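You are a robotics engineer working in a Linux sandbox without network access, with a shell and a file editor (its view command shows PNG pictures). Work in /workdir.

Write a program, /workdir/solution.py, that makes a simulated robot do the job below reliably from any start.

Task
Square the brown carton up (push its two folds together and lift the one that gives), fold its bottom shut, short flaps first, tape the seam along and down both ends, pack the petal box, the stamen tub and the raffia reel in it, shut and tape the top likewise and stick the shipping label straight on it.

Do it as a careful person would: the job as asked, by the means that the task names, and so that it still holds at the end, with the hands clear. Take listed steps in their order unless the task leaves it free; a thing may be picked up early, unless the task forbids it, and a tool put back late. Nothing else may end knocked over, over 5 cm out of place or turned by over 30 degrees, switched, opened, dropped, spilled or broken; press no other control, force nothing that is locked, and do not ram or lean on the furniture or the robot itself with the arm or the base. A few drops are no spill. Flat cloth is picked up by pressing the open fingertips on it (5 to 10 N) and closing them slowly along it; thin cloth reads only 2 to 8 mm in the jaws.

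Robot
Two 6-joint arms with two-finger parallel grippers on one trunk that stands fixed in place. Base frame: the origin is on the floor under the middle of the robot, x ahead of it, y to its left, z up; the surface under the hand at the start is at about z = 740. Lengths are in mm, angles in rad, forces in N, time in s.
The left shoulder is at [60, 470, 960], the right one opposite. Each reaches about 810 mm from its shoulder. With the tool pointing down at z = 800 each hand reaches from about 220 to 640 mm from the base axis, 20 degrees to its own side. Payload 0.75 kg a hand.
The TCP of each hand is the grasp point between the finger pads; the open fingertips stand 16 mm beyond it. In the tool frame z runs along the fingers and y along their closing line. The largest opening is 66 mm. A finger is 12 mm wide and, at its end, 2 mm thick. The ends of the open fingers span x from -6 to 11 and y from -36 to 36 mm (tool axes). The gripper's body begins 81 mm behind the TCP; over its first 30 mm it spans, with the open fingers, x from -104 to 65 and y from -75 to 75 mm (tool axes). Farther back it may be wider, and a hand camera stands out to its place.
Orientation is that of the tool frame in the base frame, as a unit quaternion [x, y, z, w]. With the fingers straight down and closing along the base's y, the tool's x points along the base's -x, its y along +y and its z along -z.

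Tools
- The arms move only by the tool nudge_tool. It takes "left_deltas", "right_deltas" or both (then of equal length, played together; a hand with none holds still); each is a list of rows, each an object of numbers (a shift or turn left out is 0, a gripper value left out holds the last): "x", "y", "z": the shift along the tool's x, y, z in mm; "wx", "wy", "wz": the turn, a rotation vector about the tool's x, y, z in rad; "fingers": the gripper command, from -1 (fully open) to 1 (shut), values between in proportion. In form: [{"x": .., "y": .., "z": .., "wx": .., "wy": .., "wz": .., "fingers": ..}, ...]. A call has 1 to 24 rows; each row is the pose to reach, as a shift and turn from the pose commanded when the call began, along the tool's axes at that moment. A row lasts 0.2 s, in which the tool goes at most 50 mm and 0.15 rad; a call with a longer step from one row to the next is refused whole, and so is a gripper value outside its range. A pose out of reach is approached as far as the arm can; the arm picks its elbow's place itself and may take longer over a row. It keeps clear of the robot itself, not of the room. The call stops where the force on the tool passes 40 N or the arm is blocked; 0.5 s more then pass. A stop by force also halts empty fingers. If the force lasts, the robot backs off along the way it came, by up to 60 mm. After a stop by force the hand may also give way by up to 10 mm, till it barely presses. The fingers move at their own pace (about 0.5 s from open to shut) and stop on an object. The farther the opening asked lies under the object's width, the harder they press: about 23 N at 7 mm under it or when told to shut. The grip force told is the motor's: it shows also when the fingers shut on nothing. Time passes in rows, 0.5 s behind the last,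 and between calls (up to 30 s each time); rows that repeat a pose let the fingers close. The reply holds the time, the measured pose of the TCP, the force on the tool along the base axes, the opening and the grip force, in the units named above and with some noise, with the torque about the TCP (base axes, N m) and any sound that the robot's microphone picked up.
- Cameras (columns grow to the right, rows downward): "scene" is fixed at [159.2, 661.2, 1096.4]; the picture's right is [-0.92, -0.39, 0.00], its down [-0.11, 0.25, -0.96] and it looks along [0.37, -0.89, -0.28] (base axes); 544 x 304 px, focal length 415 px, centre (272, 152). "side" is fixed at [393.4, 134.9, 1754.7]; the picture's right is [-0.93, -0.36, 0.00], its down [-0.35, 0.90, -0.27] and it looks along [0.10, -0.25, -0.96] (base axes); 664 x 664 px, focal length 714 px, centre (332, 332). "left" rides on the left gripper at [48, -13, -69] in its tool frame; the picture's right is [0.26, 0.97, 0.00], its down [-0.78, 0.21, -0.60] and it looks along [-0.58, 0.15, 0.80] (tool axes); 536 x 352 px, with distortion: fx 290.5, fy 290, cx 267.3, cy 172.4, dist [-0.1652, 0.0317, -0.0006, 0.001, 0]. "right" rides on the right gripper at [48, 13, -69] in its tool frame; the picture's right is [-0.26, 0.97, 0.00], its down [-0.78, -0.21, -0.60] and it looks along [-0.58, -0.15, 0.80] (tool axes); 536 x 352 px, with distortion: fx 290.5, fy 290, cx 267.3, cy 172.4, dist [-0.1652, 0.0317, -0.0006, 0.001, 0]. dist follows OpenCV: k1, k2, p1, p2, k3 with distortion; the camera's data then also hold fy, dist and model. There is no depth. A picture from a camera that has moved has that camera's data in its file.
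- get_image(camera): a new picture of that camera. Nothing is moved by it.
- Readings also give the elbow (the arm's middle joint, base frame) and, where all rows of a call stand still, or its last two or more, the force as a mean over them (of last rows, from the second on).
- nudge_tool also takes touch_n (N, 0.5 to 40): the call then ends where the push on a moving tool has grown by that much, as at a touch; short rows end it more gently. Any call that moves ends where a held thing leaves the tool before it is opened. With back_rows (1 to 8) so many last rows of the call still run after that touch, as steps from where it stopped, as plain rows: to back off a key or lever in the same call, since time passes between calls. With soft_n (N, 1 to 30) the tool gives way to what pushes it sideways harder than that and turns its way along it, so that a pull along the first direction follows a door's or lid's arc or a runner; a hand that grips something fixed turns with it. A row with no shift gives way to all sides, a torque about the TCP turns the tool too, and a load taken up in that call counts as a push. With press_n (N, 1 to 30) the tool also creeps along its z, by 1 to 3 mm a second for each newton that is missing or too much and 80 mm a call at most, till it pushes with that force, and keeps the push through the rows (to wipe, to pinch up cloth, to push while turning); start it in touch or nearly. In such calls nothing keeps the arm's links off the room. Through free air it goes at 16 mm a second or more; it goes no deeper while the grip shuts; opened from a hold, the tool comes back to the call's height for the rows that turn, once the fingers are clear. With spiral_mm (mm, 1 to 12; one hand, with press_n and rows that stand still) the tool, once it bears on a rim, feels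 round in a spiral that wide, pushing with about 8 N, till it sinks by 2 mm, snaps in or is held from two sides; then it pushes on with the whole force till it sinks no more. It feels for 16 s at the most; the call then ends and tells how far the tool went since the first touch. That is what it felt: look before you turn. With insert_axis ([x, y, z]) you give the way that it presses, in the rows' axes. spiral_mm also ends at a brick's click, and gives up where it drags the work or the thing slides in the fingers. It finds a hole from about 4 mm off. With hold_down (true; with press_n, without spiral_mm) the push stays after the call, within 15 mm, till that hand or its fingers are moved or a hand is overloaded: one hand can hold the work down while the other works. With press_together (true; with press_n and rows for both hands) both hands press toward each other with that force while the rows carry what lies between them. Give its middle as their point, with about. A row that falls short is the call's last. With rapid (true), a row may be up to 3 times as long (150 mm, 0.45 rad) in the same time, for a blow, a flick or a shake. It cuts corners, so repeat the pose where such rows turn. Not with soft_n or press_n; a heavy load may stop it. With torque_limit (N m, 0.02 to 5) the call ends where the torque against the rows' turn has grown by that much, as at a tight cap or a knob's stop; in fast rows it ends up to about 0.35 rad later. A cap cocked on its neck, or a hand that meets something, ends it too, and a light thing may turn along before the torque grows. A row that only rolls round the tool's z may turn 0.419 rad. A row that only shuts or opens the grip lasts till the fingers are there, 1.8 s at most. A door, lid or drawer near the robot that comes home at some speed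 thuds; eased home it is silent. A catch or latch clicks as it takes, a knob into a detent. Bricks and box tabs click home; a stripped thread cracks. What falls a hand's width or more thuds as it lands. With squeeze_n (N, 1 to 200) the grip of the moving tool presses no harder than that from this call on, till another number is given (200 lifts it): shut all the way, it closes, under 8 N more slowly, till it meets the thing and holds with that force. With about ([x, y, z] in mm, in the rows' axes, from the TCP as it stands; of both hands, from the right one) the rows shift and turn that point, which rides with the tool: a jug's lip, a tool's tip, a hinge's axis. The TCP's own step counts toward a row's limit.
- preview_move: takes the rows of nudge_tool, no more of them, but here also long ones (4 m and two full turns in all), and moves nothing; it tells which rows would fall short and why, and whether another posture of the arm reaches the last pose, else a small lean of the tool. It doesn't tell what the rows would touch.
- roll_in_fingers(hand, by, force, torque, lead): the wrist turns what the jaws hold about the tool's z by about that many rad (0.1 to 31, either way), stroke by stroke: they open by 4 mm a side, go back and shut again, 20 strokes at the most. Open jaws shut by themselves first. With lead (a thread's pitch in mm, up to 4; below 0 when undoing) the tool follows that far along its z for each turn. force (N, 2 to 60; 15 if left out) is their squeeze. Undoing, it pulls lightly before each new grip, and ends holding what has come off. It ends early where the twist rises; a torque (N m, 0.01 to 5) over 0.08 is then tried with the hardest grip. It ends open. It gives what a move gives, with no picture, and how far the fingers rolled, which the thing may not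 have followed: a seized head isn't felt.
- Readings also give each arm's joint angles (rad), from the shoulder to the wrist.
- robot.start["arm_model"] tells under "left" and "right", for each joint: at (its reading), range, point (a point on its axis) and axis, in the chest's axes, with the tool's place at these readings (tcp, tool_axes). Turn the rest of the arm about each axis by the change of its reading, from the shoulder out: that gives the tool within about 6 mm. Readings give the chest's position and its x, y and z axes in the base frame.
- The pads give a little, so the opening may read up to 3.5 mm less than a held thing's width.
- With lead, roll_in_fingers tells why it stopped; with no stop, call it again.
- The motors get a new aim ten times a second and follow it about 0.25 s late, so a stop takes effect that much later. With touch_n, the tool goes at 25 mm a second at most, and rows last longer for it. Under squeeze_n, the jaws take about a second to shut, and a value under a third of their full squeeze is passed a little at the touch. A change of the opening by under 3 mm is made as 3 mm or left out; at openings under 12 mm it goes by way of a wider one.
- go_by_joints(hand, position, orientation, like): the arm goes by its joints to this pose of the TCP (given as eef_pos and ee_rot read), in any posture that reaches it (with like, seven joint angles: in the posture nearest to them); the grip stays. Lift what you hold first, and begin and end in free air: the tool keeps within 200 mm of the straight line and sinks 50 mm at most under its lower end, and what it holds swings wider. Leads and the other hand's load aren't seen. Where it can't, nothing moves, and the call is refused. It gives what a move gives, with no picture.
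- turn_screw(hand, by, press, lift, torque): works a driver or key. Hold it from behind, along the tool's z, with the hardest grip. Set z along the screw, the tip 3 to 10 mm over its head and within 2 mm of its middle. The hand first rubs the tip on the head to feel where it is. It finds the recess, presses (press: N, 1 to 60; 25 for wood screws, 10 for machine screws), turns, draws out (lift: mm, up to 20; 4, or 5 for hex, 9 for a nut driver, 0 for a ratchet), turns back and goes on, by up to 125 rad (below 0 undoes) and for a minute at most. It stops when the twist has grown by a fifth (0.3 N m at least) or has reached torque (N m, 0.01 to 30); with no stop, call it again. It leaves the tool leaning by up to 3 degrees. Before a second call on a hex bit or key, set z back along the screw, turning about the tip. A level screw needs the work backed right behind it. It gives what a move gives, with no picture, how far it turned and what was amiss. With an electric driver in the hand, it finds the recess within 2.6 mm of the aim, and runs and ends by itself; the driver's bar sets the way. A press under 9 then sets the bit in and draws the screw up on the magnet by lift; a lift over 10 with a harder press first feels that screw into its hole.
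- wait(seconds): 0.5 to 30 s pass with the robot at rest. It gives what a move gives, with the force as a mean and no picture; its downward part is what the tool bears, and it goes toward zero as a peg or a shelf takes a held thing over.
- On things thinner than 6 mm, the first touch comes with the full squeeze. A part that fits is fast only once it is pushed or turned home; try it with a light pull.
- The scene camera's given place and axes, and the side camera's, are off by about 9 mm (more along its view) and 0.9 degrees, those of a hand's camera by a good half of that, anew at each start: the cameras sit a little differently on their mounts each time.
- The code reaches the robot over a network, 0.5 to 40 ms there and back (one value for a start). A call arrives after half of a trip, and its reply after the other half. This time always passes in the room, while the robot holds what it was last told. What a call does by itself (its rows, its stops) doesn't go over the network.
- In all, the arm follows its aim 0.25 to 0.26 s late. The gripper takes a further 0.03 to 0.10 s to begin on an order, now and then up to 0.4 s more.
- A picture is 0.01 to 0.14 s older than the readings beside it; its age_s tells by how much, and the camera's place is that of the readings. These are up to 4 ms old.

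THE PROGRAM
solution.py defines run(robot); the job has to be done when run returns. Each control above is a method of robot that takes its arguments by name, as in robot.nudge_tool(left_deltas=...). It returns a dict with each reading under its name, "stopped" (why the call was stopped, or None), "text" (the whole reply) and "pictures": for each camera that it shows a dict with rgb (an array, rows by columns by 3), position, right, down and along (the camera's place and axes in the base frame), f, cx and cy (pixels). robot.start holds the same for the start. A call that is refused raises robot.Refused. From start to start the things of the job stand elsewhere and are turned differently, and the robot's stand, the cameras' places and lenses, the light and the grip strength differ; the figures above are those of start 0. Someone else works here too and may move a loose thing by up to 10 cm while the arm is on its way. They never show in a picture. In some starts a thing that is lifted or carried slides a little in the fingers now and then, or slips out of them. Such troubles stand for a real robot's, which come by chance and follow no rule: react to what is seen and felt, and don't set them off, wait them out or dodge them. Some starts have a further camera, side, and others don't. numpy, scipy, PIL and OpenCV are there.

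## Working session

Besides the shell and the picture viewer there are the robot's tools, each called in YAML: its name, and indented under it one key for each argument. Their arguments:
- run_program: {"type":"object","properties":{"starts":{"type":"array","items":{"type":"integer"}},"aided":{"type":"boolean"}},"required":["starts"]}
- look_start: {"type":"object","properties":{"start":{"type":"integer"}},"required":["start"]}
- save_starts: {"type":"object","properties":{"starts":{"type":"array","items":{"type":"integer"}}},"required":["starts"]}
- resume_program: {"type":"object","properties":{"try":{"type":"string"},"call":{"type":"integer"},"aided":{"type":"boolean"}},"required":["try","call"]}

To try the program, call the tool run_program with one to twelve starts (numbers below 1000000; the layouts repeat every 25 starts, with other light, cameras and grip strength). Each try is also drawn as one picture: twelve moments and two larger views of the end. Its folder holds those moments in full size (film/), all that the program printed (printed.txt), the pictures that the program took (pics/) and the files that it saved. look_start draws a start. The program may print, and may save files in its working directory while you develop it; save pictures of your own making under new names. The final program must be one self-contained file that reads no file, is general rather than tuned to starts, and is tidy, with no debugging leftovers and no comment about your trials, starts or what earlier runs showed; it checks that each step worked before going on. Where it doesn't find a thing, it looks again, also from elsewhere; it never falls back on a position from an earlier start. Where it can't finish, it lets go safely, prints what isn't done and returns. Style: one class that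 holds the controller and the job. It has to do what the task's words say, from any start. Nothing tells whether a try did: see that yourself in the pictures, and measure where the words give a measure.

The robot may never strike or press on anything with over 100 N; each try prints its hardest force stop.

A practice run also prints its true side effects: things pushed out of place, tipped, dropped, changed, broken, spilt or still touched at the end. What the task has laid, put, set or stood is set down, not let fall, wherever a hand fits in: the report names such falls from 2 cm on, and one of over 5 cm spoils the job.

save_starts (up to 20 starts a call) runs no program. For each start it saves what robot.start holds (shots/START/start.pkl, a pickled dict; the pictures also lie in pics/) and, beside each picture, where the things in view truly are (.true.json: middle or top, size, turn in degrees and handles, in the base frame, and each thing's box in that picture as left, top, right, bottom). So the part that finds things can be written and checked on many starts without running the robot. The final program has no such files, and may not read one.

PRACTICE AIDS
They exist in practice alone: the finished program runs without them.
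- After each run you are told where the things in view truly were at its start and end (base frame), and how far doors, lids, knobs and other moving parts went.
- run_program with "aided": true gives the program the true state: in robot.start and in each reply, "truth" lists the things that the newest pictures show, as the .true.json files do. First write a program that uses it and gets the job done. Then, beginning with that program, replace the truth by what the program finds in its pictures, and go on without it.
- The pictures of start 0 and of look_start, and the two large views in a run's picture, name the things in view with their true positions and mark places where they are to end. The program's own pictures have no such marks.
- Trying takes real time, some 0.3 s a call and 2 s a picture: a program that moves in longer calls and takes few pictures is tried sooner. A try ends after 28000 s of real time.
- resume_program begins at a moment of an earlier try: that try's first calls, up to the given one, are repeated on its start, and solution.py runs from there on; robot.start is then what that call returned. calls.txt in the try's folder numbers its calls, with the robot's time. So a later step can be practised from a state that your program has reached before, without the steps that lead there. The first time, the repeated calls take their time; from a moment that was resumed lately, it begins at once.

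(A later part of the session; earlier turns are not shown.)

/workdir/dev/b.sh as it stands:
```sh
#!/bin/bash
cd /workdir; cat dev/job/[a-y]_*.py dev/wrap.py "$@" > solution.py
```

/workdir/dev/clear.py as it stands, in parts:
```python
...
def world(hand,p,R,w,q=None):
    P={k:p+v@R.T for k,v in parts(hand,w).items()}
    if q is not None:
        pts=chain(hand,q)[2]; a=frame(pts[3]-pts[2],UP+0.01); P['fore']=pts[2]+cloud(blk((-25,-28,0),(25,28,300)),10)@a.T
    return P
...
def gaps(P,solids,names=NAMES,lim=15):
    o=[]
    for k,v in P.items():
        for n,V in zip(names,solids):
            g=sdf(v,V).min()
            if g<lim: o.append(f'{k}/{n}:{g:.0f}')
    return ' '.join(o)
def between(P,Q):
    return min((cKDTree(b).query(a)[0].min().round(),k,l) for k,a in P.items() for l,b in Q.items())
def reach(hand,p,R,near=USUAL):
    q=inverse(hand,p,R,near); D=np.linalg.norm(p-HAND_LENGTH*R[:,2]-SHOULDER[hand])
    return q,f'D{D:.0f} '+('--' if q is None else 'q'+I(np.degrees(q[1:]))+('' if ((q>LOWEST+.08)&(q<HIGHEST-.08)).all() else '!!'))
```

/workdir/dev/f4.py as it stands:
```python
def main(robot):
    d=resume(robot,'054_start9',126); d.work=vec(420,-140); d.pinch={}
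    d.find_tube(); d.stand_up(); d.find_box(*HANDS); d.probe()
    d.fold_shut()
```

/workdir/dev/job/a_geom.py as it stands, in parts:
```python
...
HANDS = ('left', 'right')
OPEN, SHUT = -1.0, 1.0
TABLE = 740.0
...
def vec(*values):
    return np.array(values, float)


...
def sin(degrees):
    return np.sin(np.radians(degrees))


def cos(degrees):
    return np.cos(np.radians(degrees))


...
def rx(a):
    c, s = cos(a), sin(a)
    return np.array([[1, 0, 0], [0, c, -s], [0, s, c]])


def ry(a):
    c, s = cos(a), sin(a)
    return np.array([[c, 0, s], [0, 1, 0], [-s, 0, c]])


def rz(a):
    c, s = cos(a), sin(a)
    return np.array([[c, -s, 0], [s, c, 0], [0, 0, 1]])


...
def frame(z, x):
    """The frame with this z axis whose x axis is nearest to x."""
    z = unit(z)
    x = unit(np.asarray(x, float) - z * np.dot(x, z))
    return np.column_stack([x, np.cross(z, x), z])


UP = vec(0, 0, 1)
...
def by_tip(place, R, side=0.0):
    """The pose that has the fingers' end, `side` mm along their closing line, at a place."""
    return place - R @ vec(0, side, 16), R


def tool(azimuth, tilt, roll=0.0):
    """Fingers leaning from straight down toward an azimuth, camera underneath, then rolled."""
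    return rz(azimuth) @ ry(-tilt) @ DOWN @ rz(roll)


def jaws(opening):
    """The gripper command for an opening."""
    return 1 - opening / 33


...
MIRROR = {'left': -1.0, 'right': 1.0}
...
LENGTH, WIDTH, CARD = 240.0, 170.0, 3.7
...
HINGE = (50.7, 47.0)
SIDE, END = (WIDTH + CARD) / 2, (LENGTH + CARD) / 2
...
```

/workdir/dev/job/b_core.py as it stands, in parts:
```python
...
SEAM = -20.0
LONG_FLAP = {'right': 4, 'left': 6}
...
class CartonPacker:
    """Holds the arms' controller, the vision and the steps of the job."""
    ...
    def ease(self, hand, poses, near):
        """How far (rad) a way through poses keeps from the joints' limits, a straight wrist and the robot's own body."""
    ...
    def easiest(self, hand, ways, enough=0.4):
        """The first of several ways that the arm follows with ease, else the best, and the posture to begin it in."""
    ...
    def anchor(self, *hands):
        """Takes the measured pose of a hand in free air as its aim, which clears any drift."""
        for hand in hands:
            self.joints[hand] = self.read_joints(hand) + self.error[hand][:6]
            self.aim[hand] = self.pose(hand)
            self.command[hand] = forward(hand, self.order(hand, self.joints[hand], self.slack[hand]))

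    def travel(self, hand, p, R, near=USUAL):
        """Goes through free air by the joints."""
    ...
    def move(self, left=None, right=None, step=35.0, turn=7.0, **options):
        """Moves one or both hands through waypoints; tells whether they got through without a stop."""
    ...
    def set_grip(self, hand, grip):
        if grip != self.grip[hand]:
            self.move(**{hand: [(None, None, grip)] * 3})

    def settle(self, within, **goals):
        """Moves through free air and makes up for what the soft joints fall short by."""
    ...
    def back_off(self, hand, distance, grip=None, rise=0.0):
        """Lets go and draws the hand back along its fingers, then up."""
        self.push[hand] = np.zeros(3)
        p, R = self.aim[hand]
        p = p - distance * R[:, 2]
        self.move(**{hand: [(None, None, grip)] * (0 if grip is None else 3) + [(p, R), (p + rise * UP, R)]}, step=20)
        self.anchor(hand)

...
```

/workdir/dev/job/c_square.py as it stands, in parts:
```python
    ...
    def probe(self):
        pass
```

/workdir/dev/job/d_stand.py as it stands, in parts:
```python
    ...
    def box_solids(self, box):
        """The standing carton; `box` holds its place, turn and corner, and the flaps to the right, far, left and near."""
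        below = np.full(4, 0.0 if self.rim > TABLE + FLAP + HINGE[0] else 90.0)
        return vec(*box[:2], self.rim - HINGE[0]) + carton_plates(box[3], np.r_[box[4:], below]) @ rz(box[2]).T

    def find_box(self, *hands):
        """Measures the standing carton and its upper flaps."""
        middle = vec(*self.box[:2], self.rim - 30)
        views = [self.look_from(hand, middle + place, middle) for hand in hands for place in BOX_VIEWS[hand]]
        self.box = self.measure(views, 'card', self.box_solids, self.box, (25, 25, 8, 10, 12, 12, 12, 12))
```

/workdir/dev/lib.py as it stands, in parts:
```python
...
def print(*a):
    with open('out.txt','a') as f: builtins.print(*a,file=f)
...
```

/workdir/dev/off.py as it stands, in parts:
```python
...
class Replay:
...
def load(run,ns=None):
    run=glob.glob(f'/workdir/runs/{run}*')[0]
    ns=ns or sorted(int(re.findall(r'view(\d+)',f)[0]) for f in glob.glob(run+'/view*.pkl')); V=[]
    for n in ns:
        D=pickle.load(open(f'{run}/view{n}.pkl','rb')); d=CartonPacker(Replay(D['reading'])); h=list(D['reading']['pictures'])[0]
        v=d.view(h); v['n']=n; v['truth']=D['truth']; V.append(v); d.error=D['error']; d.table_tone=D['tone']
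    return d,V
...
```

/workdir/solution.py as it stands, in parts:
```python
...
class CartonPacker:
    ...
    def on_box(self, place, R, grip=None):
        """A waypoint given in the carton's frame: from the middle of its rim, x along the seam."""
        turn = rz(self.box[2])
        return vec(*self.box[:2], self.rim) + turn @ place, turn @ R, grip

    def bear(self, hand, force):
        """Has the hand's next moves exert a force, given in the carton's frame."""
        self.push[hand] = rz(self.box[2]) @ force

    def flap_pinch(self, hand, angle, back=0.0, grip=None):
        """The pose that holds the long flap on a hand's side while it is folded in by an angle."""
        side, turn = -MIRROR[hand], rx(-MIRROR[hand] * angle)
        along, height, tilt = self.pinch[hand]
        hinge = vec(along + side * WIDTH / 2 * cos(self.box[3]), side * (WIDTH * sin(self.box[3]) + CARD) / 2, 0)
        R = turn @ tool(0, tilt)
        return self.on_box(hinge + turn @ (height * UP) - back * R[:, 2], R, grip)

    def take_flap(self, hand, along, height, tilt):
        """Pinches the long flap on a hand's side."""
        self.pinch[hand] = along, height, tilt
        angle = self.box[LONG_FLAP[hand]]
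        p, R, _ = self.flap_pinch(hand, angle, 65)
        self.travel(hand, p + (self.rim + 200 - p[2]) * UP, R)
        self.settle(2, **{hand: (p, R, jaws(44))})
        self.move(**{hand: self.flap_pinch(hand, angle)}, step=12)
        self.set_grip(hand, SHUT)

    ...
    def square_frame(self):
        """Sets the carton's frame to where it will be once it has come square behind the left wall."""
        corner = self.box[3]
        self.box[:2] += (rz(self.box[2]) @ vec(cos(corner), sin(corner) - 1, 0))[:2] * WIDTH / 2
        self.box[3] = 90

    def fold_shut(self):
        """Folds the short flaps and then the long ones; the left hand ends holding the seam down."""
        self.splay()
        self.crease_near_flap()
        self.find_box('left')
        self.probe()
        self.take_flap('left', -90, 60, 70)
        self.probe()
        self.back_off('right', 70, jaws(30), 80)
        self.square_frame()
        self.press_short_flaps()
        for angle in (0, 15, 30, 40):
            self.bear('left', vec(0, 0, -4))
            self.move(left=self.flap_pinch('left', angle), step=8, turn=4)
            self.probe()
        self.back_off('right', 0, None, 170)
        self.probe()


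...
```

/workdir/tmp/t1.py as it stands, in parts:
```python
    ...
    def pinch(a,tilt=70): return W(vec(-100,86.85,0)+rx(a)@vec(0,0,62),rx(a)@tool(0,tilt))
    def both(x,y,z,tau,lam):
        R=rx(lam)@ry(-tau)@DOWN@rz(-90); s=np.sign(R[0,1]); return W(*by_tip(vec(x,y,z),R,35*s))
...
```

View /workdir/tmp/a.png

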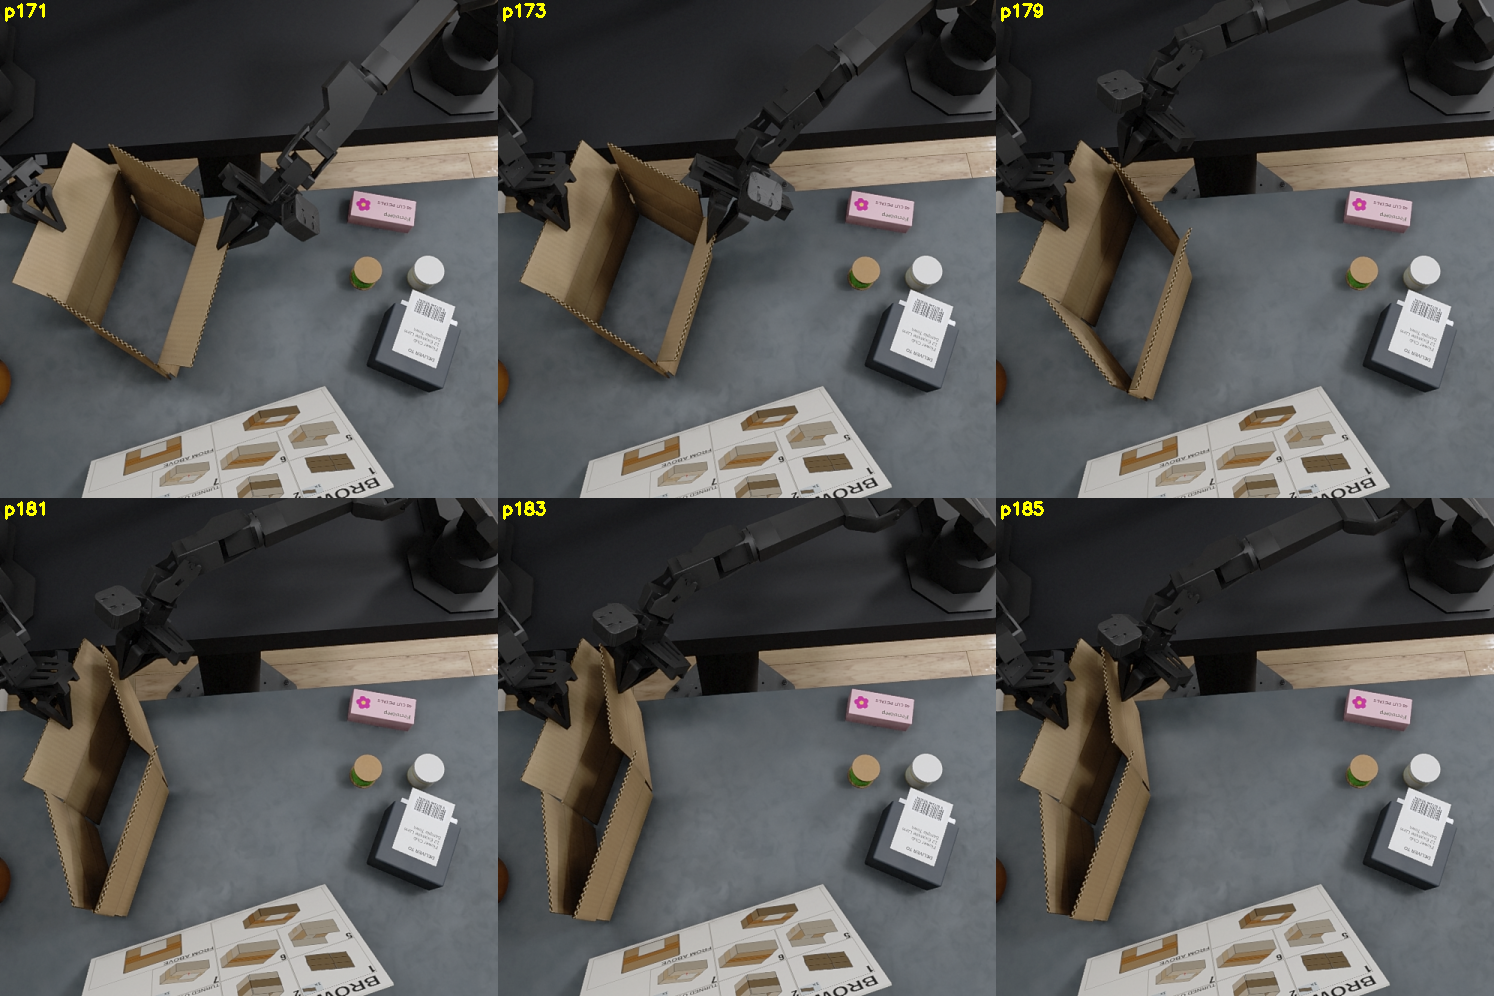

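```bash
cd /workdir
cat > dev/job/e_close.py <<'E'

    # ------------------------------------------------------------ folding an end shut

    def on_box(self, place, R, grip=None):
        """A waypoint given in the carton's frame: from the middle of its rim, x along the seam."""
        turn = rz(self.box[2])
        return vec(*self.box[:2], self.rim) + turn @ place, turn @ R, grip

    def bear(self, hand, force):
        """Has the hand's next moves exert a force, given in the carton's frame."""
        self.push[hand] = rz(self.box[2]) @ force

    def flap_pinch(self, hand, angle, back=0.0, grip=None):
        """The pose that holds the long flap on a hand's side while it is folded in by an angle."""
        side, turn = -MIRROR[hand], rx(-MIRROR[hand] * angle)
        along, height, tilt = self.pinch[hand]
        hinge = vec(along + side * WIDTH / 2 * cos(self.box[3]), side * (WIDTH * sin(self.box[3]) + CARD) / 2, 0)
        R = turn @ tool(0, tilt)
        return self.on_box(hinge + turn @ (height * UP) - back * R[:, 2], R, grip)

    def take_flap(self, hand, along, height, tilt):
        """Pinches the long flap on a hand's side."""
        self.pinch[hand] = along, height, tilt
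        angle = self.box[LONG_FLAP[hand]]
        p, R, _ = self.flap_pinch(hand, angle, 65)
        self.travel(hand, p + (self.rim + 200 - p[2]) * UP, R)
        self.settle(2, **{hand: (p, R, jaws(44))})
        self.move(**{hand: self.flap_pinch(hand, angle)}, step=12)
        self.set_grip(hand, SHUT)

    def splay(self):
        """Bends the long flaps outward, out of the short ones' way; the left hand keeps hold."""
        self.take_flap('left', 0, 62, 28)
        self.take_flap('right', 60, 62, 5)
        self.probe()
        for angles in ((-26, -26), (-6, -9)):
            self.move(**{hand: self.flap_pinch(hand, angle) for hand, angle in zip(HANDS, angles)}, step=10, turn=5)
        self.probe()
        self.box[list(LONG_FLAP.values())] = -9
        self.back_off('right', 70, jaws(30), 60)

    def square_frame(self):
        """Sets the carton's frame to where it will be once it has come square behind the left wall."""
        corner = self.box[3]
        self.box[:2] += (rz(self.box[2]) @ vec(cos(corner), sin(corner) - 1, 0))[:2] * WIDTH / 2
        self.box[3] = 90

    def short_flap(self, end, angle, radius, across, gap=0.0):
        """A place on the outer face of the far (1) or near (-1) short flap, and the way into that face."""
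        inward = vec(-end * cos(angle), 0, -sin(angle))
        return vec(end * (END - radius * sin(angle)), across, radius * cos(angle) - CARD) - (gap + CARD / 2) * inward, inward

    def crease_near_flap(self):
        """Folds the near short flap well in, close by the wall that is held, so that it stays half down."""
        R = tool(32, 45)

        def at(angle, gap=3.0):
            return self.on_box(*by_tip(self.short_flap(-1, angle, 66, 66, gap)[0], R), SHUT)

        start = self.box[7]
        p, axes, _ = at(start, 25)
        self.travel('right', p + 130 * UP, axes)
        self.settle(2, right=at(start, 25))
        for angle in (start + 10, start + 20, 40, 60, 80, 102):
            self.bear('right', (1 + angle / 35) * self.short_flap(-1, angle, 0, 0)[1])
            self.move(right=at(angle), step=8)
            self.probe()
        self.push['right'] = np.zeros(3)
        self.move(right=[at(75), at(50), at(30, 15), (at(30, 15)[0] + vec(0, -80, 130), None)], step=20)
        self.anchor('right')
        self.box[7] = 53

    def hold_far_flap(self):
        """Draws the far short flap over, first close by the wall that is held, and keeps it down."""
        R = tool(90, 18)

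        def at(angle, across, gap=2.0):
            return self.on_box(*by_tip(self.short_flap(1, angle, 64, across, gap)[0], R), SHUT)

        start = self.box[5]
        p, axes, _ = at(start, 60, 28)
        self.travel('right', p + 130 * UP, axes)
        self.settle(2, right=at(start, 60, 28))
        for angle, across in ((start + 10, 60), (30, 60), (50, 55), (70, 40), (85, 25), (95, 20)):
            self.bear('right', (1 + angle / 35) * self.short_flap(1, angle, 0, 0)[1])
            self.move(right=at(angle, across), step=8)
            self.probe()

    def astride(self, x, y, z, roll):
        """The open left hand astride its long flap from the near end, by its inner fingertip."""
        return self.on_box(*by_tip(vec(x, y, z), tool(-5, 60, roll), -34), OPEN)

    def latch_short_flaps(self):
        """The left hand's inner finger presses the near flap down while the outer one leans the long flap over both."""
        self.set_grip('left', OPEN)
        for station, force in (((-78, 40, 56, 0), 0), ((-72, 36, 25, 0), 3), ((-68, 33, 1, 0), 5), ((-68, 32, -2, 35), 5),
                               ((-68, 28, -3, 60), 6), ((-68, 22, -3, 72), 7)):
            self.bear('left', vec(0, 0, -force))
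            self.move(left=self.astride(*station), step=8, turn=5)
            self.probe()
        self.back_off('right', 0, None, 150)

    def fold_right_flap(self):
        R = tool(90, 40)

        def at(angle, gap=3.0):
            return self.on_box(*by_tip(vec(50, -SIDE, 0) + rx(-angle) @ vec(0, -CARD / 2 - gap, 62 - angle / 15), R), SHUT)

        start = self.box[4]
        p, axes, _ = at(start, 25)
        self.move(right=(p + 130 * UP, axes))
        self.settle(2, right=at(start, 25))
        for angle, force in ((15, 2), (40, 3), (65, 6), (82, 10), (91, 16)):
            self.bear('right', force * vec(0, cos(angle), -sin(angle)))
            self.move(right=at(angle), step=8)
            self.probe()

    def span_seam(self):
        """The left hand lays its long flap down and ends with a finger on either side of the seam."""
        for station, force in (((-70, 14, 8, 55), 2), ((-72, -6, 14, 30), 3), ((-75, -24, 14, 14), 5), ((-78, -33, 9, 3), 9), ((-78, -34, 6, 0), 16)):
            self.bear('left', vec(0, 0, -force))
            self.move(left=self.astride(*station), step=8, turn=5)
            self.probe()
        self.back_off('right', 0, None, 150)

    def fold_shut(self):
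        """Folds the short flaps and then the long ones; the left hand ends holding the seam down."""
        self.splay()
        self.square_frame()
        self.crease_near_flap()
        self.back_off('left', 70, jaws(30), 60)
        self.find_box('left')
        self.probe()
        self.take_flap('left', -88, 62, 62)
        self.square_frame()
        self.hold_far_flap()
        self.latch_short_flaps()
        self.fold_right_flap()
        self.span_seam()
        self.probe()
E
cat dev/off.py dev/mock.py
cat > tmp/t3.py <<'E'
exec(open('/workdir/dev/clear.py').read())
class R0:
    start={h+'_joint angles':[0.9,0.3,0,1.2,0,1.6,0.9] for h in HANDS}
d=CartonPacker(R0)
for cx,cy,top in((430,-140,927.4),(490,-140,843.3)):
    d.rim=top; d.box=np.r_[cx,cy,-20,90,0,0,0,0.]
    def chk(name,fl,l=None,wl=4,r=None,wr=0):
        S=d.box_solids(np.r_[d.box[:4],fl]); o=f'{name} {fl}'; W={}
        for h,p,w in(('left',l,wl),('right',r,wr)):
            if p is not None:
                q,t=reach(h,*p[:2]); W[h]=world(h,*p[:2],w,q); o+=f'\n     {h[0]} {t} '+gaps(W[h],S,lim=12)
        if len(W)==2: o+=f'  >> {between(W["left"],W["right"])}'
        print(o)
    d.pinch={'left':(0,62,28),'right':(60,62,5)}
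    chk('splay',(0,0,0,0),d.flap_pinch('left',0),4,d.flap_pinch('right',0),4)
    chk('splay',(-26,0,-26,0),d.flap_pinch('left',-26),4,d.flap_pinch('right',-26),4)
    for a in(0,50,102):
        chk('Sn',(-9,0,-6,a),d.flap_pinch('left',-6),4,d.on_box(*by_tip(d.short_flap(-1,a,66,66,3)[0],tool(32,45))))
    d.pinch['left']=(-88,62,62)
    for a,y in((0,60),(50,55),(95,20)):
        r=d.on_box(*by_tip(d.short_flap(1,a,64,y,2)[0],tool(90,18)))
        chk('Sf',(-9,a,-9,53),d.flap_pinch('left',-9),4,r)
    for st,fl in(((-78,40,56,0),(-9,95,-9,53)),((-68,33,1,0),(-9,95,-9,93)),((-68,32,-2,35),(-9,95,8,93)),((-68,22,-3,72),(-9,95,42,93))):
        chk('ast',fl,d.astride(*st),66,r)
    for a in(0,40,90):
        r=d.on_box(*by_tip(vec(50,-SIDE,0)+rx(-a)@vec(0,-5,62-a/15),tool(90,40)))
        chk('Lr',(a,90,42,93),d.astride(-68,22,-3,72),66,r)
    for st,a in(((-72,-6,14,30),42),((-78,-34,6,0),90)):
        chk('span',(90,90,a,90),d.astride(*st),66,r)
E
dev/b.sh dev/f4.py; python3 tmp/t3.py
```

```text
"""offline helpers: loads the job code and the views that a run saved"""
import glob,re,sys,os
exec(''.join(open(f).read() for f in sorted(glob.glob('/workdir/dev/job/[a-y]_*.py'))+['/workdir/dev/wrap.py']),globals())
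log=print
class Replay:
    def __init__(s,r): s.start=r
    def get_image(s,camera): return s.start
def load(run,ns=None):
    run=glob.glob(f'/workdir/runs/{run}*')[0]
    ns=ns or sorted(int(re.findall(r'view(\d+)',f)[0]) for f in glob.glob(run+'/view*.pkl')); V=[]
    for n in ns:
        D=pickle.load(open(f'{run}/view{n}.pkl','rb')); d=CartonPacker(Replay(D['reading'])); h=list(D['reading']['pictures'])[0]
        v=d.view(h); v['n']=n; v['truth']=D['truth']; V.append(v); d.error=D['error']; d.table_tone=D['tone']
    return d,V
def picture(v):
    g=np.exp(np.stack([v['tone'][...,1],0*v['light'],v['tone'][...,0]],-1)); g=g/g.mean(2,keepdims=True)*(v['light'][...,None]+4)-4
    return (255*np.clip(g/255,0,1)**0.8).astype(np.uint8)
def overlay(d,v,solids,colour=None,cam=None,zoom=1):
    im=cv2.resize(picture(v),None,fx=zoom,fy=zoom); cam=cam or d.camera(v); m=outline(cam,solids)
    if not len(m): return im
    px=locate(cam,solids,m); o=find_edges(d.shows(v,colour),v['clear'],px,m[:,3:],3) if colour else np.zeros(len(m))
    for p,k in zip(px,o): cv2.circle(im,tuple(np.round(((p+.5)*zoom-.5)*16).astype(int)),16,(0,255,0) if abs(k)<1.5 else (0,0,255),-1,shift=4)
    return im
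sys.path.insert(0,'/workdir/tmp'); from mont import mont
"""kinematic dry run of solution.py: mock.py run call"""
import sys,os,pickle,glob,runpy,traceback,numpy as np
G=runpy.run_path('/workdir/solution.py'); globals().update({k:G[k] for k in('forward','inverse','droop','HANDS','rotmat','Rotation','vec')})
class Mock:
    class Refused(Exception): pass
    def __init__(s,st):
        s.r=dict(st['reading']); s.start=s.r; s.cmd=dict(st['command'])
        s.q={h:np.delete(np.array(s.r[h+'_joint angles']),2) for h in HANDS}
    def reply(s):
        r=dict(s.r); r.update(stopped=None,text='',pictures={})
        for h in HANDS:
            q=inverse(h,*s.cmd[h],s.q[h])
            if q is not None: s.q[h]=q+droop(h,q,np.zeros(3))
            r[h+'_joint angles']=np.insert(s.q[h],2,0).tolist()
        return r
    def nudge_tool(s,**kw):
        for h in HANDS:
            p,R=s.cmd[h]
            for o in kw.get(h+'_deltas') or []:
                s.cmd[h]=(p+R@vec(*[o.get(k,0) for k in 'xyz']),R@rotmat([o.get(k,0) for k in('wx','wy','wz')]))
                q=inverse(h,*s.cmd[h],s.q[h]); s.q[h]=s.q[h] if q is None else q
        return s.reply()
    def go_by_joints(s,hand,position,orientation,like=None):
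        s.cmd[hand]=(vec(*position),Rotation.from_quat(orientation).as_matrix()); s.q[hand]=np.delete(vec(*like),2); return s.reply()
    def wait(s,seconds): return s.reply()
    def get_image(s,camera):
        p=dict(pickle.load(open('/workdir/shots/9/start.pkl','rb'))['pictures'][camera]); return dict(text='',stopped=None,pictures={camera:p})
st=pickle.load(open(glob.glob(f'/workdir/runs/{sys.argv[1]}*/state{sys.argv[2]}.pkl')[0],'rb'))
G['Dev'].fit=lambda s,v,c,sc,g,sp,r:(np.asarray(g,float),np.zeros(len(g)),999,0)
G['Dev'].measure=lambda s,v,c,m,g,sp,*a,**k:np.asarray(g,float)
os.makedirs('/tmp/mock',exist_ok=True); os.chdir('/tmp/mock'); open('out.txt','w').close()
G['run'](Mock(st)); o=open('out.txt').read()
print(o if os.environ.get('V') else o[o.index('TRACE'):] if 'TRACE' in o else 'mock ok')
splay (0, 0, 0, 0)
     l D621 -- f-/Ll:0 f+/Ll:0 cam/Ll:0
     r D501 q18,80,-4,79,52 f-/Lr:0 f+/Lr:0  >> (np.float64(53.0), 'rail', 'rail')
splay (-26, 0, -26, 0)
     l D559 q37,57,8,49,32 f-/Ll:0 f+/Ll:0 cam/Ll:0
     r D416 q4,104,20,52,32 f-/Lr:0 f+/Lr:0  >> (np.float64(170.0), 'rail', 'rail')
Sn (-9, 0, -6, 0)
     l D607 -- f-/Ll:0 f+/Ll:0 cam/Ll:0
     r D460 q15,92,-47,57,82 f-/Sn:-2 f+/Sn:-1  >> (np.float64(18.0), 'wrist', 'brk')
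Sn (-9, 0, -6, 50)
     l D607 -- f-/Ll:0 f+/Ll:0 cam/Ll:0
     r D453 q17,94,-48,50,80 f-/Sn:1 f+/Sn:2  >> (np.float64(2.0), 'wrist', 'brk')
Sn (-9, 0, -6, 102)
     l D607 -- f-/Ll:0 f+/Ll:0 cam/Ll:0
     r D438 q21,99,-55,43,88 f-/Sn:-2 f+/Sn:-2  >> (np.float64(1.0), 'cam', 'brk')
Sf (-9, 0, -9, 53)
     l D461 q24,92,-77,39,108 f-/Ll:0 f+/Ll:0
     r D608 -- f-/Sf:2 f+/Sf:-2  >> (np.float64(161.0), 'f-', 'rail')
Sf (-9, 50, -9, 53)
     l D461 q24,92,-77,39,108 f-/Ll:0 f+/Ll:0
     r D568 q36,52,11,77,-37 f-/Sf:1 f+/Sf:-1  >> (np.float64(115.0), 'f-', 'rail')
Sf (-9, 95, -9, 53)
     l D461 q24,92,-77,39,108 f-/Ll:0 f+/Ll:0
     r D515 q28,75,12,63,-41 f-/Sf:-0 f+/Sf:0  >> (np.float64(100.0), 'f-', 'rail')
ast (-9, 95, -9, 53)
     l D481 q26,86,-69,41,90 f+/Ll:7
     r D515 q28,75,12,63,-41 f-/Sf:-0 f+/Sf:0  >> (np.float64(70.0), 'f-', 'rail')
ast (-9, 95, -9, 93)
     l D481 q33,86,-77,39,100 f-/Sn:0 f+/Wl:11 f+/Ll:7 brk/Ll:10
     r D515 q28,75,12,63,-41 f-/Sf:-0 f+/Sf:0  >> (np.float64(95.0), 'brk', 'rail')
ast (-9, 95, 8, 93)
     l D495 q33,82,-73,40,59 f-/Wn:11 f-/Sn:-2 f+/Ll:-2 rail/Ll:6 brk/Ll:11
     r D515 q28,75,12,63,-41 f-/Sf:-0 f+/Sf:0  >> (np.float64(84.0), 'brk', 'rail')
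ast (-9, 95, 42, 93)
     l D521 q37,73,-67,43,16 f-/Wn:9 f-/Sn:-1 f+/Ll:-2
     r D515 q28,75,12,63,-41 f-/Sf:-0 f-/Ll:11 f+/Sf:0 f+/Ll:11  >> (np.float64(41.0), 'f+', 'rail')
Lr (0, 90, 42, 93)
     l D521 q37,73,-67,43,16 f-/Wn:9 f-/Sn:-1 f+/Ll:-2
     r D402 q2,108,41,52,-75 f-/Lr:-1 f+/Lr:-1  >> (np.float64(125.0), 'brk', 'rail')
Lr (40, 90, 42, 93)
     l D521 q37,73,-67,43,16 f-/Wn:9 f-/Sn:-1 f+/Ll:-2
     r D417 q7,104,41,48,-72 f-/Lr:2 f+/Lr:2  >> (np.float64(101.0), 'brk', 'rail')
Lr (90, 90, 42, 93)
     l D521 q37,73,-67,43,16 f-/Wn:9 f-/Sn:-1 f+/Ll:-2
     r D414 q13,105,45,42,-76 f-/Lr:-1 f-/Sf:3 f+/Lr:-1 f+/Sf:3  >> (np.float64(96.0), 'brk', 'rail')
span (90, 90, 42, 90)
     l D522 q37,72,-66,44,57 f-/Lr:7 f-/Sn:11 f+/Ll:-1
     r D414 q13,105,45,42,-76 f-/Lr:-1 f-/Sf:3 f+/Lr:-1 f+/Sf:3  >> (np.float64(103.0), 'brk', 'rail')
span (90, 90, 90, 90)
     l D528 q41,70,-68,46,91 f-/Lr:-1 f-/Sn:3 f+/Ll:-1 f+/Sn:3
     r D414 q13,105,45,42,-76 f-/Lr:-1 f-/Sf:3 f+/Lr:-1 f+/Sf:3  >> (np.float64(99.0), 'f-', 'rail')
splay (0, 0, 0, 0)
     l D632 -- f-/Ll:0 f+/Ll:0 cam/Ll:0
     r D519 q32,73,-4,71,49 f-/Lr:0 f+/Lr:0  >> (np.float64(53.0), 'rail', 'rail')
splay (-26, 0, -26, 0)
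     l D578 q52,46,13,46,25 f-/Ll:0 f+/Ll:0 cam/Ll:0
     r D437 q20,99,25,44,23 f-/Lr:0 f+/Lr:0  >> (np.float64(170.0), 'rail', 'rail')
Sn (-9, 0, -6, 0)
     l D619 -- f-/Ll:0 f+/Ll:0 cam/Ll:0
     r D454 q25,94,-54,44,88 f-/Sn:-2 f+/Sn:-1  >> (np.float64(18.0), 'wrist', 'brk')
Sn (-9, 0, -6, 50)
     l D619 -- f-/Ll:0 f+/Ll:0 cam/Ll:0
     r D458 q28,93,-56,39,86 f-/Sn:1 f+/Sn:2  >> (np.float64(2.0), 'wrist', 'brk')
Sn (-9, 0, -6, 102)
     l D619 -- f-/Ll:0 f+/Ll:0 cam/Ll:0
     r D455 q35,94,-65,33,95 f-/Sn:-2 f+/Sn:-2  >> (np.float64(1.0), 'cam', 'brk')
Sf (-9, 0, -9, 53)
     l D471 q36,89,88,-33,-57 f-/Ll:0 f+/Ll:0
     r D632 -- f-/Sf:2 f+/Sf:-2  >> (np.float64(161.0), 'f-', 'rail')
Sf (-9, 50, -9, 53)
     l D471 q36,89,88,-33,-57 f-/Ll:0 f+/Ll:0
     r D591 q54,37,12,76,-41 f-/Sf:1 f+/Sf:-1  >> (np.float64(115.0), 'f-', 'rail')
Sf (-9, 95, -9, 53)
     l D471 q36,89,88,-33,-57 f-/Ll:0 f+/Ll:0
     r D545 q44,63,13,59,-46 f-/Sf:-0 f+/Sf:0  >> (np.float64(100.0), 'f-', 'rail')
ast (-9, 95, -9, 53)
     l D489 q37,84,-82,33,102 f+/Ll:7
     r D545 q44,63,13,59,-46 f-/Sf:-0 f+/Sf:0  >> (np.float64(70.0), 'f-', 'rail')
ast (-9, 95, -9, 93)
     l D498 q45,81,-89,33,111 f-/Sn:0 f+/Wl:11 f+/Ll:7 brk/Ll:10
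     r D545 q44,63,13,59,-46 f-/Sf:-0 f+/Sf:0  >> (np.float64(95.0), 'brk', 'rail')
ast (-9, 95, 8, 93)
     l D511 q46,76,-84,33,69 f-/Wn:11 f-/Sn:-2 f+/Ll:-2 rail/Ll:6 brk/Ll:11
     r D545 q44,63,13,59,-46 f-/Sf:-0 f+/Sf:0  >> (np.float64(84.0), 'brk', 'rail')
ast (-9, 95, 42, 93)
     l D534 q49,68,-75,35,23 f-/Wn:9 f-/Sn:-1 f+/Ll:-2
     r D545 q44,63,13,59,-46 f-/Sf:-0 f-/Ll:11 f+/Sf:0 f+/Ll:11  >> (np.float64(41.0), 'f+', 'rail')
Lr (0, 90, 42, 93)
     l D534 q49,68,-75,35,23 f-/Wn:9 f-/Sn:-1 f+/Ll:-2
     r D424 q19,102,49,46,-87 f-/Lr:-1 f+/Lr:-1  >> (np.float64(125.0), 'brk', 'rail')
Lr (40, 90, 42, 93)
     l D534 q49,68,-75,35,23 f-/Wn:9 f-/Sn:-1 f+/Ll:-2
     r D443 q24,97,48,43,-84 f-/Lr:2 f+/Lr:2  >> (np.float64(101.0), 'brk', 'rail')
Lr (90, 90, 42, 93)
     l D534 q49,68,-75,35,23 f-/Wn:9 f-/Sn:-1 f+/Ll:-2
     r D449 q30,95,52,38,-88 f-/Lr:-1 f-/Sf:3 f+/Lr:-1 f+/Sf:3  >> (np.float64(96.0), 'brk', 'rail')
span (90, 90, 42, 90)
     l D533 q49,68,-75,37,65 f-/Lr:7 f-/Sn:11 f+/Ll:-1
     r D449 q30,95,52,38,-88 f-/Lr:-1 f-/Sf:3 f+/Lr:-1 f+/Sf:3  >> (np.float64(103.0), 'brk', 'rail')
span (90, 90, 90, 90)
     l D540 q52,65,-75,39,98 f-/Lr:-1 f-/Sn:3 f+/Ll:-1 f+/Sn:3
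     r D449 q30,95,52,38,-88 f-/Lr:-1 f-/Sf:3 f+/Lr:-1 f+/Sf:3  >> (np.float64(99.0), 'f-', 'rail')
```

```bash
cd /workdir; cat tmp/t2.py; python3 - <<'E'
import pickle
L=pickle.load(open('/workdir/tmp/layouts.pkl','rb'))
print(type(L)); 
k=list(L)[0] if isinstance(L,dict) else 0
print(str(L[k])[:900])
E
```

```text
exec(open('/workdir/dev/clear.py').read())
L=pickle.load(open('tmp/layouts.pkl','rb'))
d=CartonPacker(Replay(pickle.load(open('shots/9/start.pkl','rb'))))
for k in range(25):
    t=L[k]['brown carton']; d.lying=vec(*t['centre'][:2],t['yaw']+90,70); d.work=vec(np.clip(t['centre'][0]-20,410,490),-140)
    W=list(d.ways_up())
    try: w,q=d.easiest('right',W); print(k,[i for i,x in enumerate(W) if x is w],f"{d.ease('right',w,q):.2f}",end=' | ')
    except RuntimeError:
        print('\nFAIL',k)
        for w in (W[0],W[3],W[7]):
            q=USUAL; o=[]
            for p,R in w[:8]:
                q1,s=reach('right',p,R,q); q=q if q1 is None else q1; o.append(s.split()[1])
            print('  ',*o)
<class 'dict'>
{'brown carton': {'name': 'brown carton', 'centre': [514.0, -193.0, 742.0], 'size': [240.0, 101.0, 4.0], 'yaw': -102.0, 'tilt': 0, 'foot_top_z': [740.0, 743.0]}, 'petal box': {'name': 'petal box', 'centre': [454.0, 122.0, 760.0], 'size': [120.0, 52.0, 40.0], 'yaw': -87.0, 'tilt': 0, 'foot_top_z': [740.0, 780.0], 'box': [180, 95, 279, 155]}, 'brown carton inside': {'name': 'brown carton inside', 'top': [471.0, -183.0, 828.0], 'size': [228.0, 158.0], 'yaw': -102.0}, 'stamen tub': {'name': 'stamen tub', 'centre': [497.0, 229.0, 769.0], 'size': [53.0, 53.0, 58.0], 'yaw': -86.0, 'tilt': 0, 'foot_top_z': [740.0, 798.0], 'box': [281, 145, 322, 197]}, 'raffia reel': {'name': 'raffia reel', 'centre': [535.0, 112.0, 765.0], 'size': [48.0, 48.0, 51.0], 'yaw':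 -92.0, 'tilt': 0, 'foot_top_z': [740.0, 791.0], 'box': [193, 153, 232, 202]}, 'shipping label': {'name': 'shipping label', 'centre': [615.0, 
```

```bash
cd /workdir; cat > tmp/t4.py <<'E'
exec(open('/workdir/dev/clear.py').read())
L=pickle.load(open('tmp/layouts.pkl','rb'))
d=CartonPacker(Replay(pickle.load(open('shots/9/start.pkl','rb'))))
def ways(lying,c1,psi,work):
    x,y,yaw,corner=lying
    start=vec(x,y,TABLE+CARD)+rz(yaw)@vec(-HINGE[0],-WIDTH*cos(corner),WIDTH*sin(corner)+CARD/2)
    end=vec(*c1,927.4)+rz(psi)@vec(0,-SIDE,0)
    for first,slant,early in itertools.product((25,35,15),(20,10,30,0,-8,-15,-22),(0,.25)):
        in_flap=frame([cos(slant),sin(slant),0],[sin(slant),-cos(slant),0])
        def held(moved,rise,turned,pitch):
            turn=rz(yaw+turned*(psi-90-yaw))@ry(pitch)
            return start+moved*(end-start)+rise*UP+turn@vec(-58,0,0),turn@in_flap
        p,R=held(0,0,0,0)[0],held(0,0,0,first)[1]
        w=[(p-65*R[:,2]+120*UP,R),(p-60*R[:,2],R),(p,R)]+[held(*s) for s in((0,70,0,first),(.1+early,110,early/2,42),(.3+early,110,.2+early,58),(.7+early,80,.6+early,75),(1,30,1,91),(1,0,1,91))]
        for s in(0,.33,.66,1):
            ps=psi+s*(SEAM-psi); c=c1+s*(work-c1); turn=rz(ps-90)@ry(90)
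            w.append((vec(*c,927.4+15)+rz(ps)@vec(0,-SIDE,0)+turn@vec(-58,0,0),turn@in_flap))
        yield w,(first,slant,early)
for psi in(90,70,50):
    print('\nPSI',psi)
    for k in range(25):
        t=L[k]['brown carton']; lying=vec(*t['centre'][:2],t['yaw']+90,70); work=vec(np.clip(t['centre'][0]-20,410,490),-140); c1=vec(max(t['centre'][0]-45,390),-170)
        W=list(ways(lying,c1,psi,work))
        try: w,q=d.easiest('right',[x for x,_ in W]); print(k,[i for x,i in W if x is w][0],f"{d.ease('right',w,q):.2f}",end=' | ')
        except RuntimeError: print(k,'FAIL',end=' | ')
E
time python3 tmp/t4.py
```

```text
PSI 90
0 (15, 30, 0) 0.31 | 1 (25, 0, 0) 0.42 | 2 (25, 0, 0) 0.47 | 3 (25, 30, 0) 0.04 | 4 (25, 10, 0) 0.25 | 5 (25, -15, 0) 0.06 | 6 FAIL | 7 (25, 10, 0) 0.41 | 8 (25, 0, 0) 0.47 | 9 (35, 0, 0) 0.35 | 10 (25, 20, 0) 0.45 | 11 (15, 30, 0) 0.14 | 12 (25, 10, 0) 0.31 | 13 (15, 20, 0) 0.40 | 14 (25, 10, 0) 0.48 | 15 (25, 30, 0) 0.40 | 16 (35, -8, 0) 0.26 | 17 (15, 30, 0) 0.25 | 18 (25, 0, 0) 0.44 | 19 (25, 10, 0) 0.47 | 20 (25, 10, 0) 0.13 | 21 (25, 0, 0.25) 0.32 | 22 (25, 20, 0) 0.41 | 23 (25, 30, 0) 0.07 | 24 (25, 10, 0) 0.53 | 
PSI 70
0 (25, 20, 0) 0.55 | 1 (25, 0, 0) 0.42 | 2 (25, 0, 0) 0.47 | 3 (15, 20, 0.25) 0.27 | 4 (35, 10, 0) 0.45 | 5 (35, -15, 0) 0.19 | 6 (15, 10, 0) 0.09 | 7 (25, 10, 0) 0.41 | 8 (25, 0, 0) 0.53 | 9 (35, -8, 0) 0.37 | 10 (25, 20, 0) 0.45 | 11 (15, 20, 0) 0.39 | 12 (25, 10, 0) 0.49 | 13 (25, 10, 0) 0.54 | 14 (25, 10, 0) 0.48 | 15 (25, 20, 0) 0.55 | 16 (35, -8, 0) 0.26 | 17 (25, 20, 0) 0.51 | 18 (25, 0, 0) 0.44 | 19 (25, 10, 0) 0.47 | 20 (15, 10, 0.25) 0.24 | 21 (25, 0, 0.25) 0.33 | 22 (25, 20, 0) 0.41 | 23 (15, 20, 0.25) 0.33 | 24 (25, 10, 0) 0.53 | 
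PSI 50
0 (25, 20, 0) 0.55 | 1 (25, 0, 0) 0.42 | 2 (25, 0, 0) 0.47 | 3 (25, 10, 0) 0.42 | 4 (25, 0, 0) 0.52 | 5 (35, -15, 0) 0.22 | 6 (25, 0, 0.25) 0.38 | 7 (25, 10, 0) 0.41 | 8 (25, 0, 0) 0.53 | 9 (35, -8, 0) 0.42 | 10 (25, 20, 0) 0.45 | 11 (25, 20, 0.25) 0.41 | 12 (25, 10, 0) 0.49 | 13 (25, 20, 0.25) 0.41 | 14 (25, 10, 0) 0.48 | 15 (25, 20, 0) 0.55 | 16 (35, -15, 0.25) 0.26 | 17 (25, 20, 0) 0.51 | 18 (25, 0, 0) 0.44 | 19 (25, 10, 0) 0.47 | 20 (35, 0, 0) 0.44 | 21 (25, -8, 0) 0.39 | 22 (25, 20, 0) 0.41 | 23 (25, 10, 0) 0.46 | 24 (25, 10, 0) 0.53 | 
real	0m21.443s
user	0m21.401s
sys	0m0.088s
```

```bash
cd /workdir; sed -i 's/for psi in(90,70,50)/for psi in(75,65)/; s/c1=vec(max(t\[.centre.\]\[0\]-45,390),-170)/c1=vec(405,-150)/' tmp/t4.py; python3 tmp/t4.py; python3 - <<'E'
import pickle
L=pickle.load(open('/workdir/tmp/layouts.pkl','rb'))
for k in range(25):
    l=L[k]; f=lambda n:(f"{l[n]['centre'][0]:4.0f},{l[n]['centre'][1]:4.0f},{l[n]['yaw']:4.0f}" if n in l else ' '*14)
    print(k,'|'.join(f(n) for n in('brown carton','petal box','stamen tub','raffia reel','shipping label','tape gun')))
print(L[0].keys())
E
```

```text
PSI 75
0 (25, 20, 0) 0.55 | 1 (35, 10, 0) 0.39 | 2 (35, 10, 0) 0.39 | 3 (25, 10, 0) 0.52 | 4 (35, 10, 0) 0.45 | 5 (25, -8, 0.25) 0.04 | 6 (25, 0, 0.25) 0.38 | 7 (25, 10, 0) 0.41 | 8 (35, 10, 0) 0.44 | 9 (35, 0, 0) 0.35 | 10 (25, 20, 0) 0.46 | 11 (25, 20, 0.25) 0.41 | 12 (25, 10, 0) 0.49 | 13 (25, 20, 0.25) 0.40 | 14 (25, 10, 0) 0.48 | 15 (25, 20, 0) 0.55 | 16 (25, -8, 0) 0.07 | 17 (25, 20, 0) 0.52 | 18 (25, 0, 0) 0.39 | 19 (25, 10, 0) 0.47 | 20 (25, 0, 0) 0.39 | 21 (25, 0, 0.25) 0.33 | 22 (25, 20, 0) 0.41 | 23 (25, 10, 0) 0.58 | 24 (25, 10, 0) 0.53 | 
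PSI 65
0 (25, 20, 0) 0.55 | 1 (25, 0, 0) 0.42 | 2 (25, 0, 0) 0.47 | 3 (25, 10, 0) 0.52 | 4 (25, 0, 0) 0.50 | 5 (25, -8, 0.25) 0.05 | 6 (25, 0, 0.25) 0.38 | 7 (25, 10, 0) 0.41 | 8 (25, 0, 0) 0.50 | 9 (35, 0, 0) 0.35 | 10 (25, 20, 0) 0.45 | 11 (25, 20, 0.25) 0.42 | 12 (25, 10, 0) 0.49 | 13 (25, 20, 0.25) 0.41 | 14 (25, 10, 0) 0.48 | 15 (25, 20, 0) 0.55 | 16 (35, -8, 0) 0.26 | 17 (25, 20, 0) 0.52 | 18 (25, 0, 0) 0.44 | 19 (25, 10, 0) 0.47 | 20 (35, 0, 0) 0.44 | 21 (25, 0, 0.25) 0.34 | 22 (25, 20, 0) 0.41 | 23 (25, 10, 0) 0.58 | 24 (25, 10, 0) 0.53 | 0  514,-193,-102| 454, 122, -87| 497, 229, -86| 535, 112, -92| 615, 104, -88|              
1  392,-128, -73| 318, 168, 165| 459, 186,-103| 439,  83, -80| 582, 106, -65|              
2  435,-215, -90| 303,  22, 111| 425, 115, -90| 425,  15, -90| 549,  55, -90|              
3  535,-165, -90| 419,  85, -38| 525, 165, -90| 525,  65, -90| 649, 105, -90|              
4  481,-191, -87| 329, 209,-116| 429, 209, -80| 428, 103, -81| 535, 132, -56|              
5  434,-282, -63| 373,  84, -75| 506, 104, -87| 495,   5, -96| 590,  54, -89|              
6  499,-199, -75| 378,   9, -88| 474, 130, -70| 483,  28, -87| 562,  56, -89|              
7  458,-187, -89| 320, 163, -93| 453, 169,-104| 391,  57, -75| 567,  79, -70|              
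8  395,-196, -91| 302,  76, -77| 408, 180, -94| 400,  84, -88| 535, 145,-112|              
9  433, -36,-104| 319, 286,-106| 453, 343, -90| 442, 235, -84| 560, 308,-118|              
10  485,-115, -90| 375, 160, -90| 475, 215, -90| 475, 115, -90| 599, 155, -90|              
11  516, -50, -86| 415, 263, 158| 525, 265, -90| 496, 138, -93| 622, 204,-103|              
12  476, -81, -79| 322, 149,  53| 442, 265, -89| 455, 192, -85| 553, 159,-100|              
13  484, -89, -86| 368, 180, -25| 475, 215, -90| 480,  81, -98| 585, 124, -53|              
14  447,-156, -88| 325, 169, 121| 452, 214, -97| 452, 108, -62| 579, 133, -98|              
15  500,-205,-105| 368, 117, 111| 462, 167, -88| 485,  91, -95| 630, 144,-109|              
16  403,-209, -60| 317, 122, 140| 433, 101, -90| 391,  -3, -89| 515,  60, -89|              
17  507,-146, -96| 370, 206,  87| 475, 244,-120| 468, 142, -73| 573, 155, -77|              
18  388,-218, -90| 321, 102,-147| 401, 213,-102| 427,  90, -92| 503, 118, -88|              
19  385,-165, -90| 304,  60,  82| 375, 165, -90| 375,  65, -90| 499, 105, -90|              
20  489,-201, -79| 418,  42,-170| 502, 156,-113| 532,  41, -78| 636, 147,-108|              
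21  452,-134, -65| 323,  82, -92| 422, 165, -99| 426,  85,-104| 525, 128,-103|              
22  435, -15, -90| 327, 303,-109| 425, 315, -90| 425, 215, -90| 549, 255, -90|              
23  531,-194, -94| 375, 174, -63| 474, 159, -74| 475,  39,-101| 585,  87, -60|              
24  435,-107, -82| 359, 204, -75| 497, 254, -88| 448, 132,-106| 586, 195, -96|              
dict_keys(['brown carton', 'petal box', 'brown carton inside', 'stamen tub', 'raffia reel', 'shipping label', 'brown carton front bottom flap', 'brown carton left bottom flap', 'brown carton back bottom flap', 'brown carton left wall', 'brown carton right bottom flap', 'brown carton back wall', 'brown carton left top flap', 'brown carton front top flap', 'brown carton back top flap', 'label feeder'])
```

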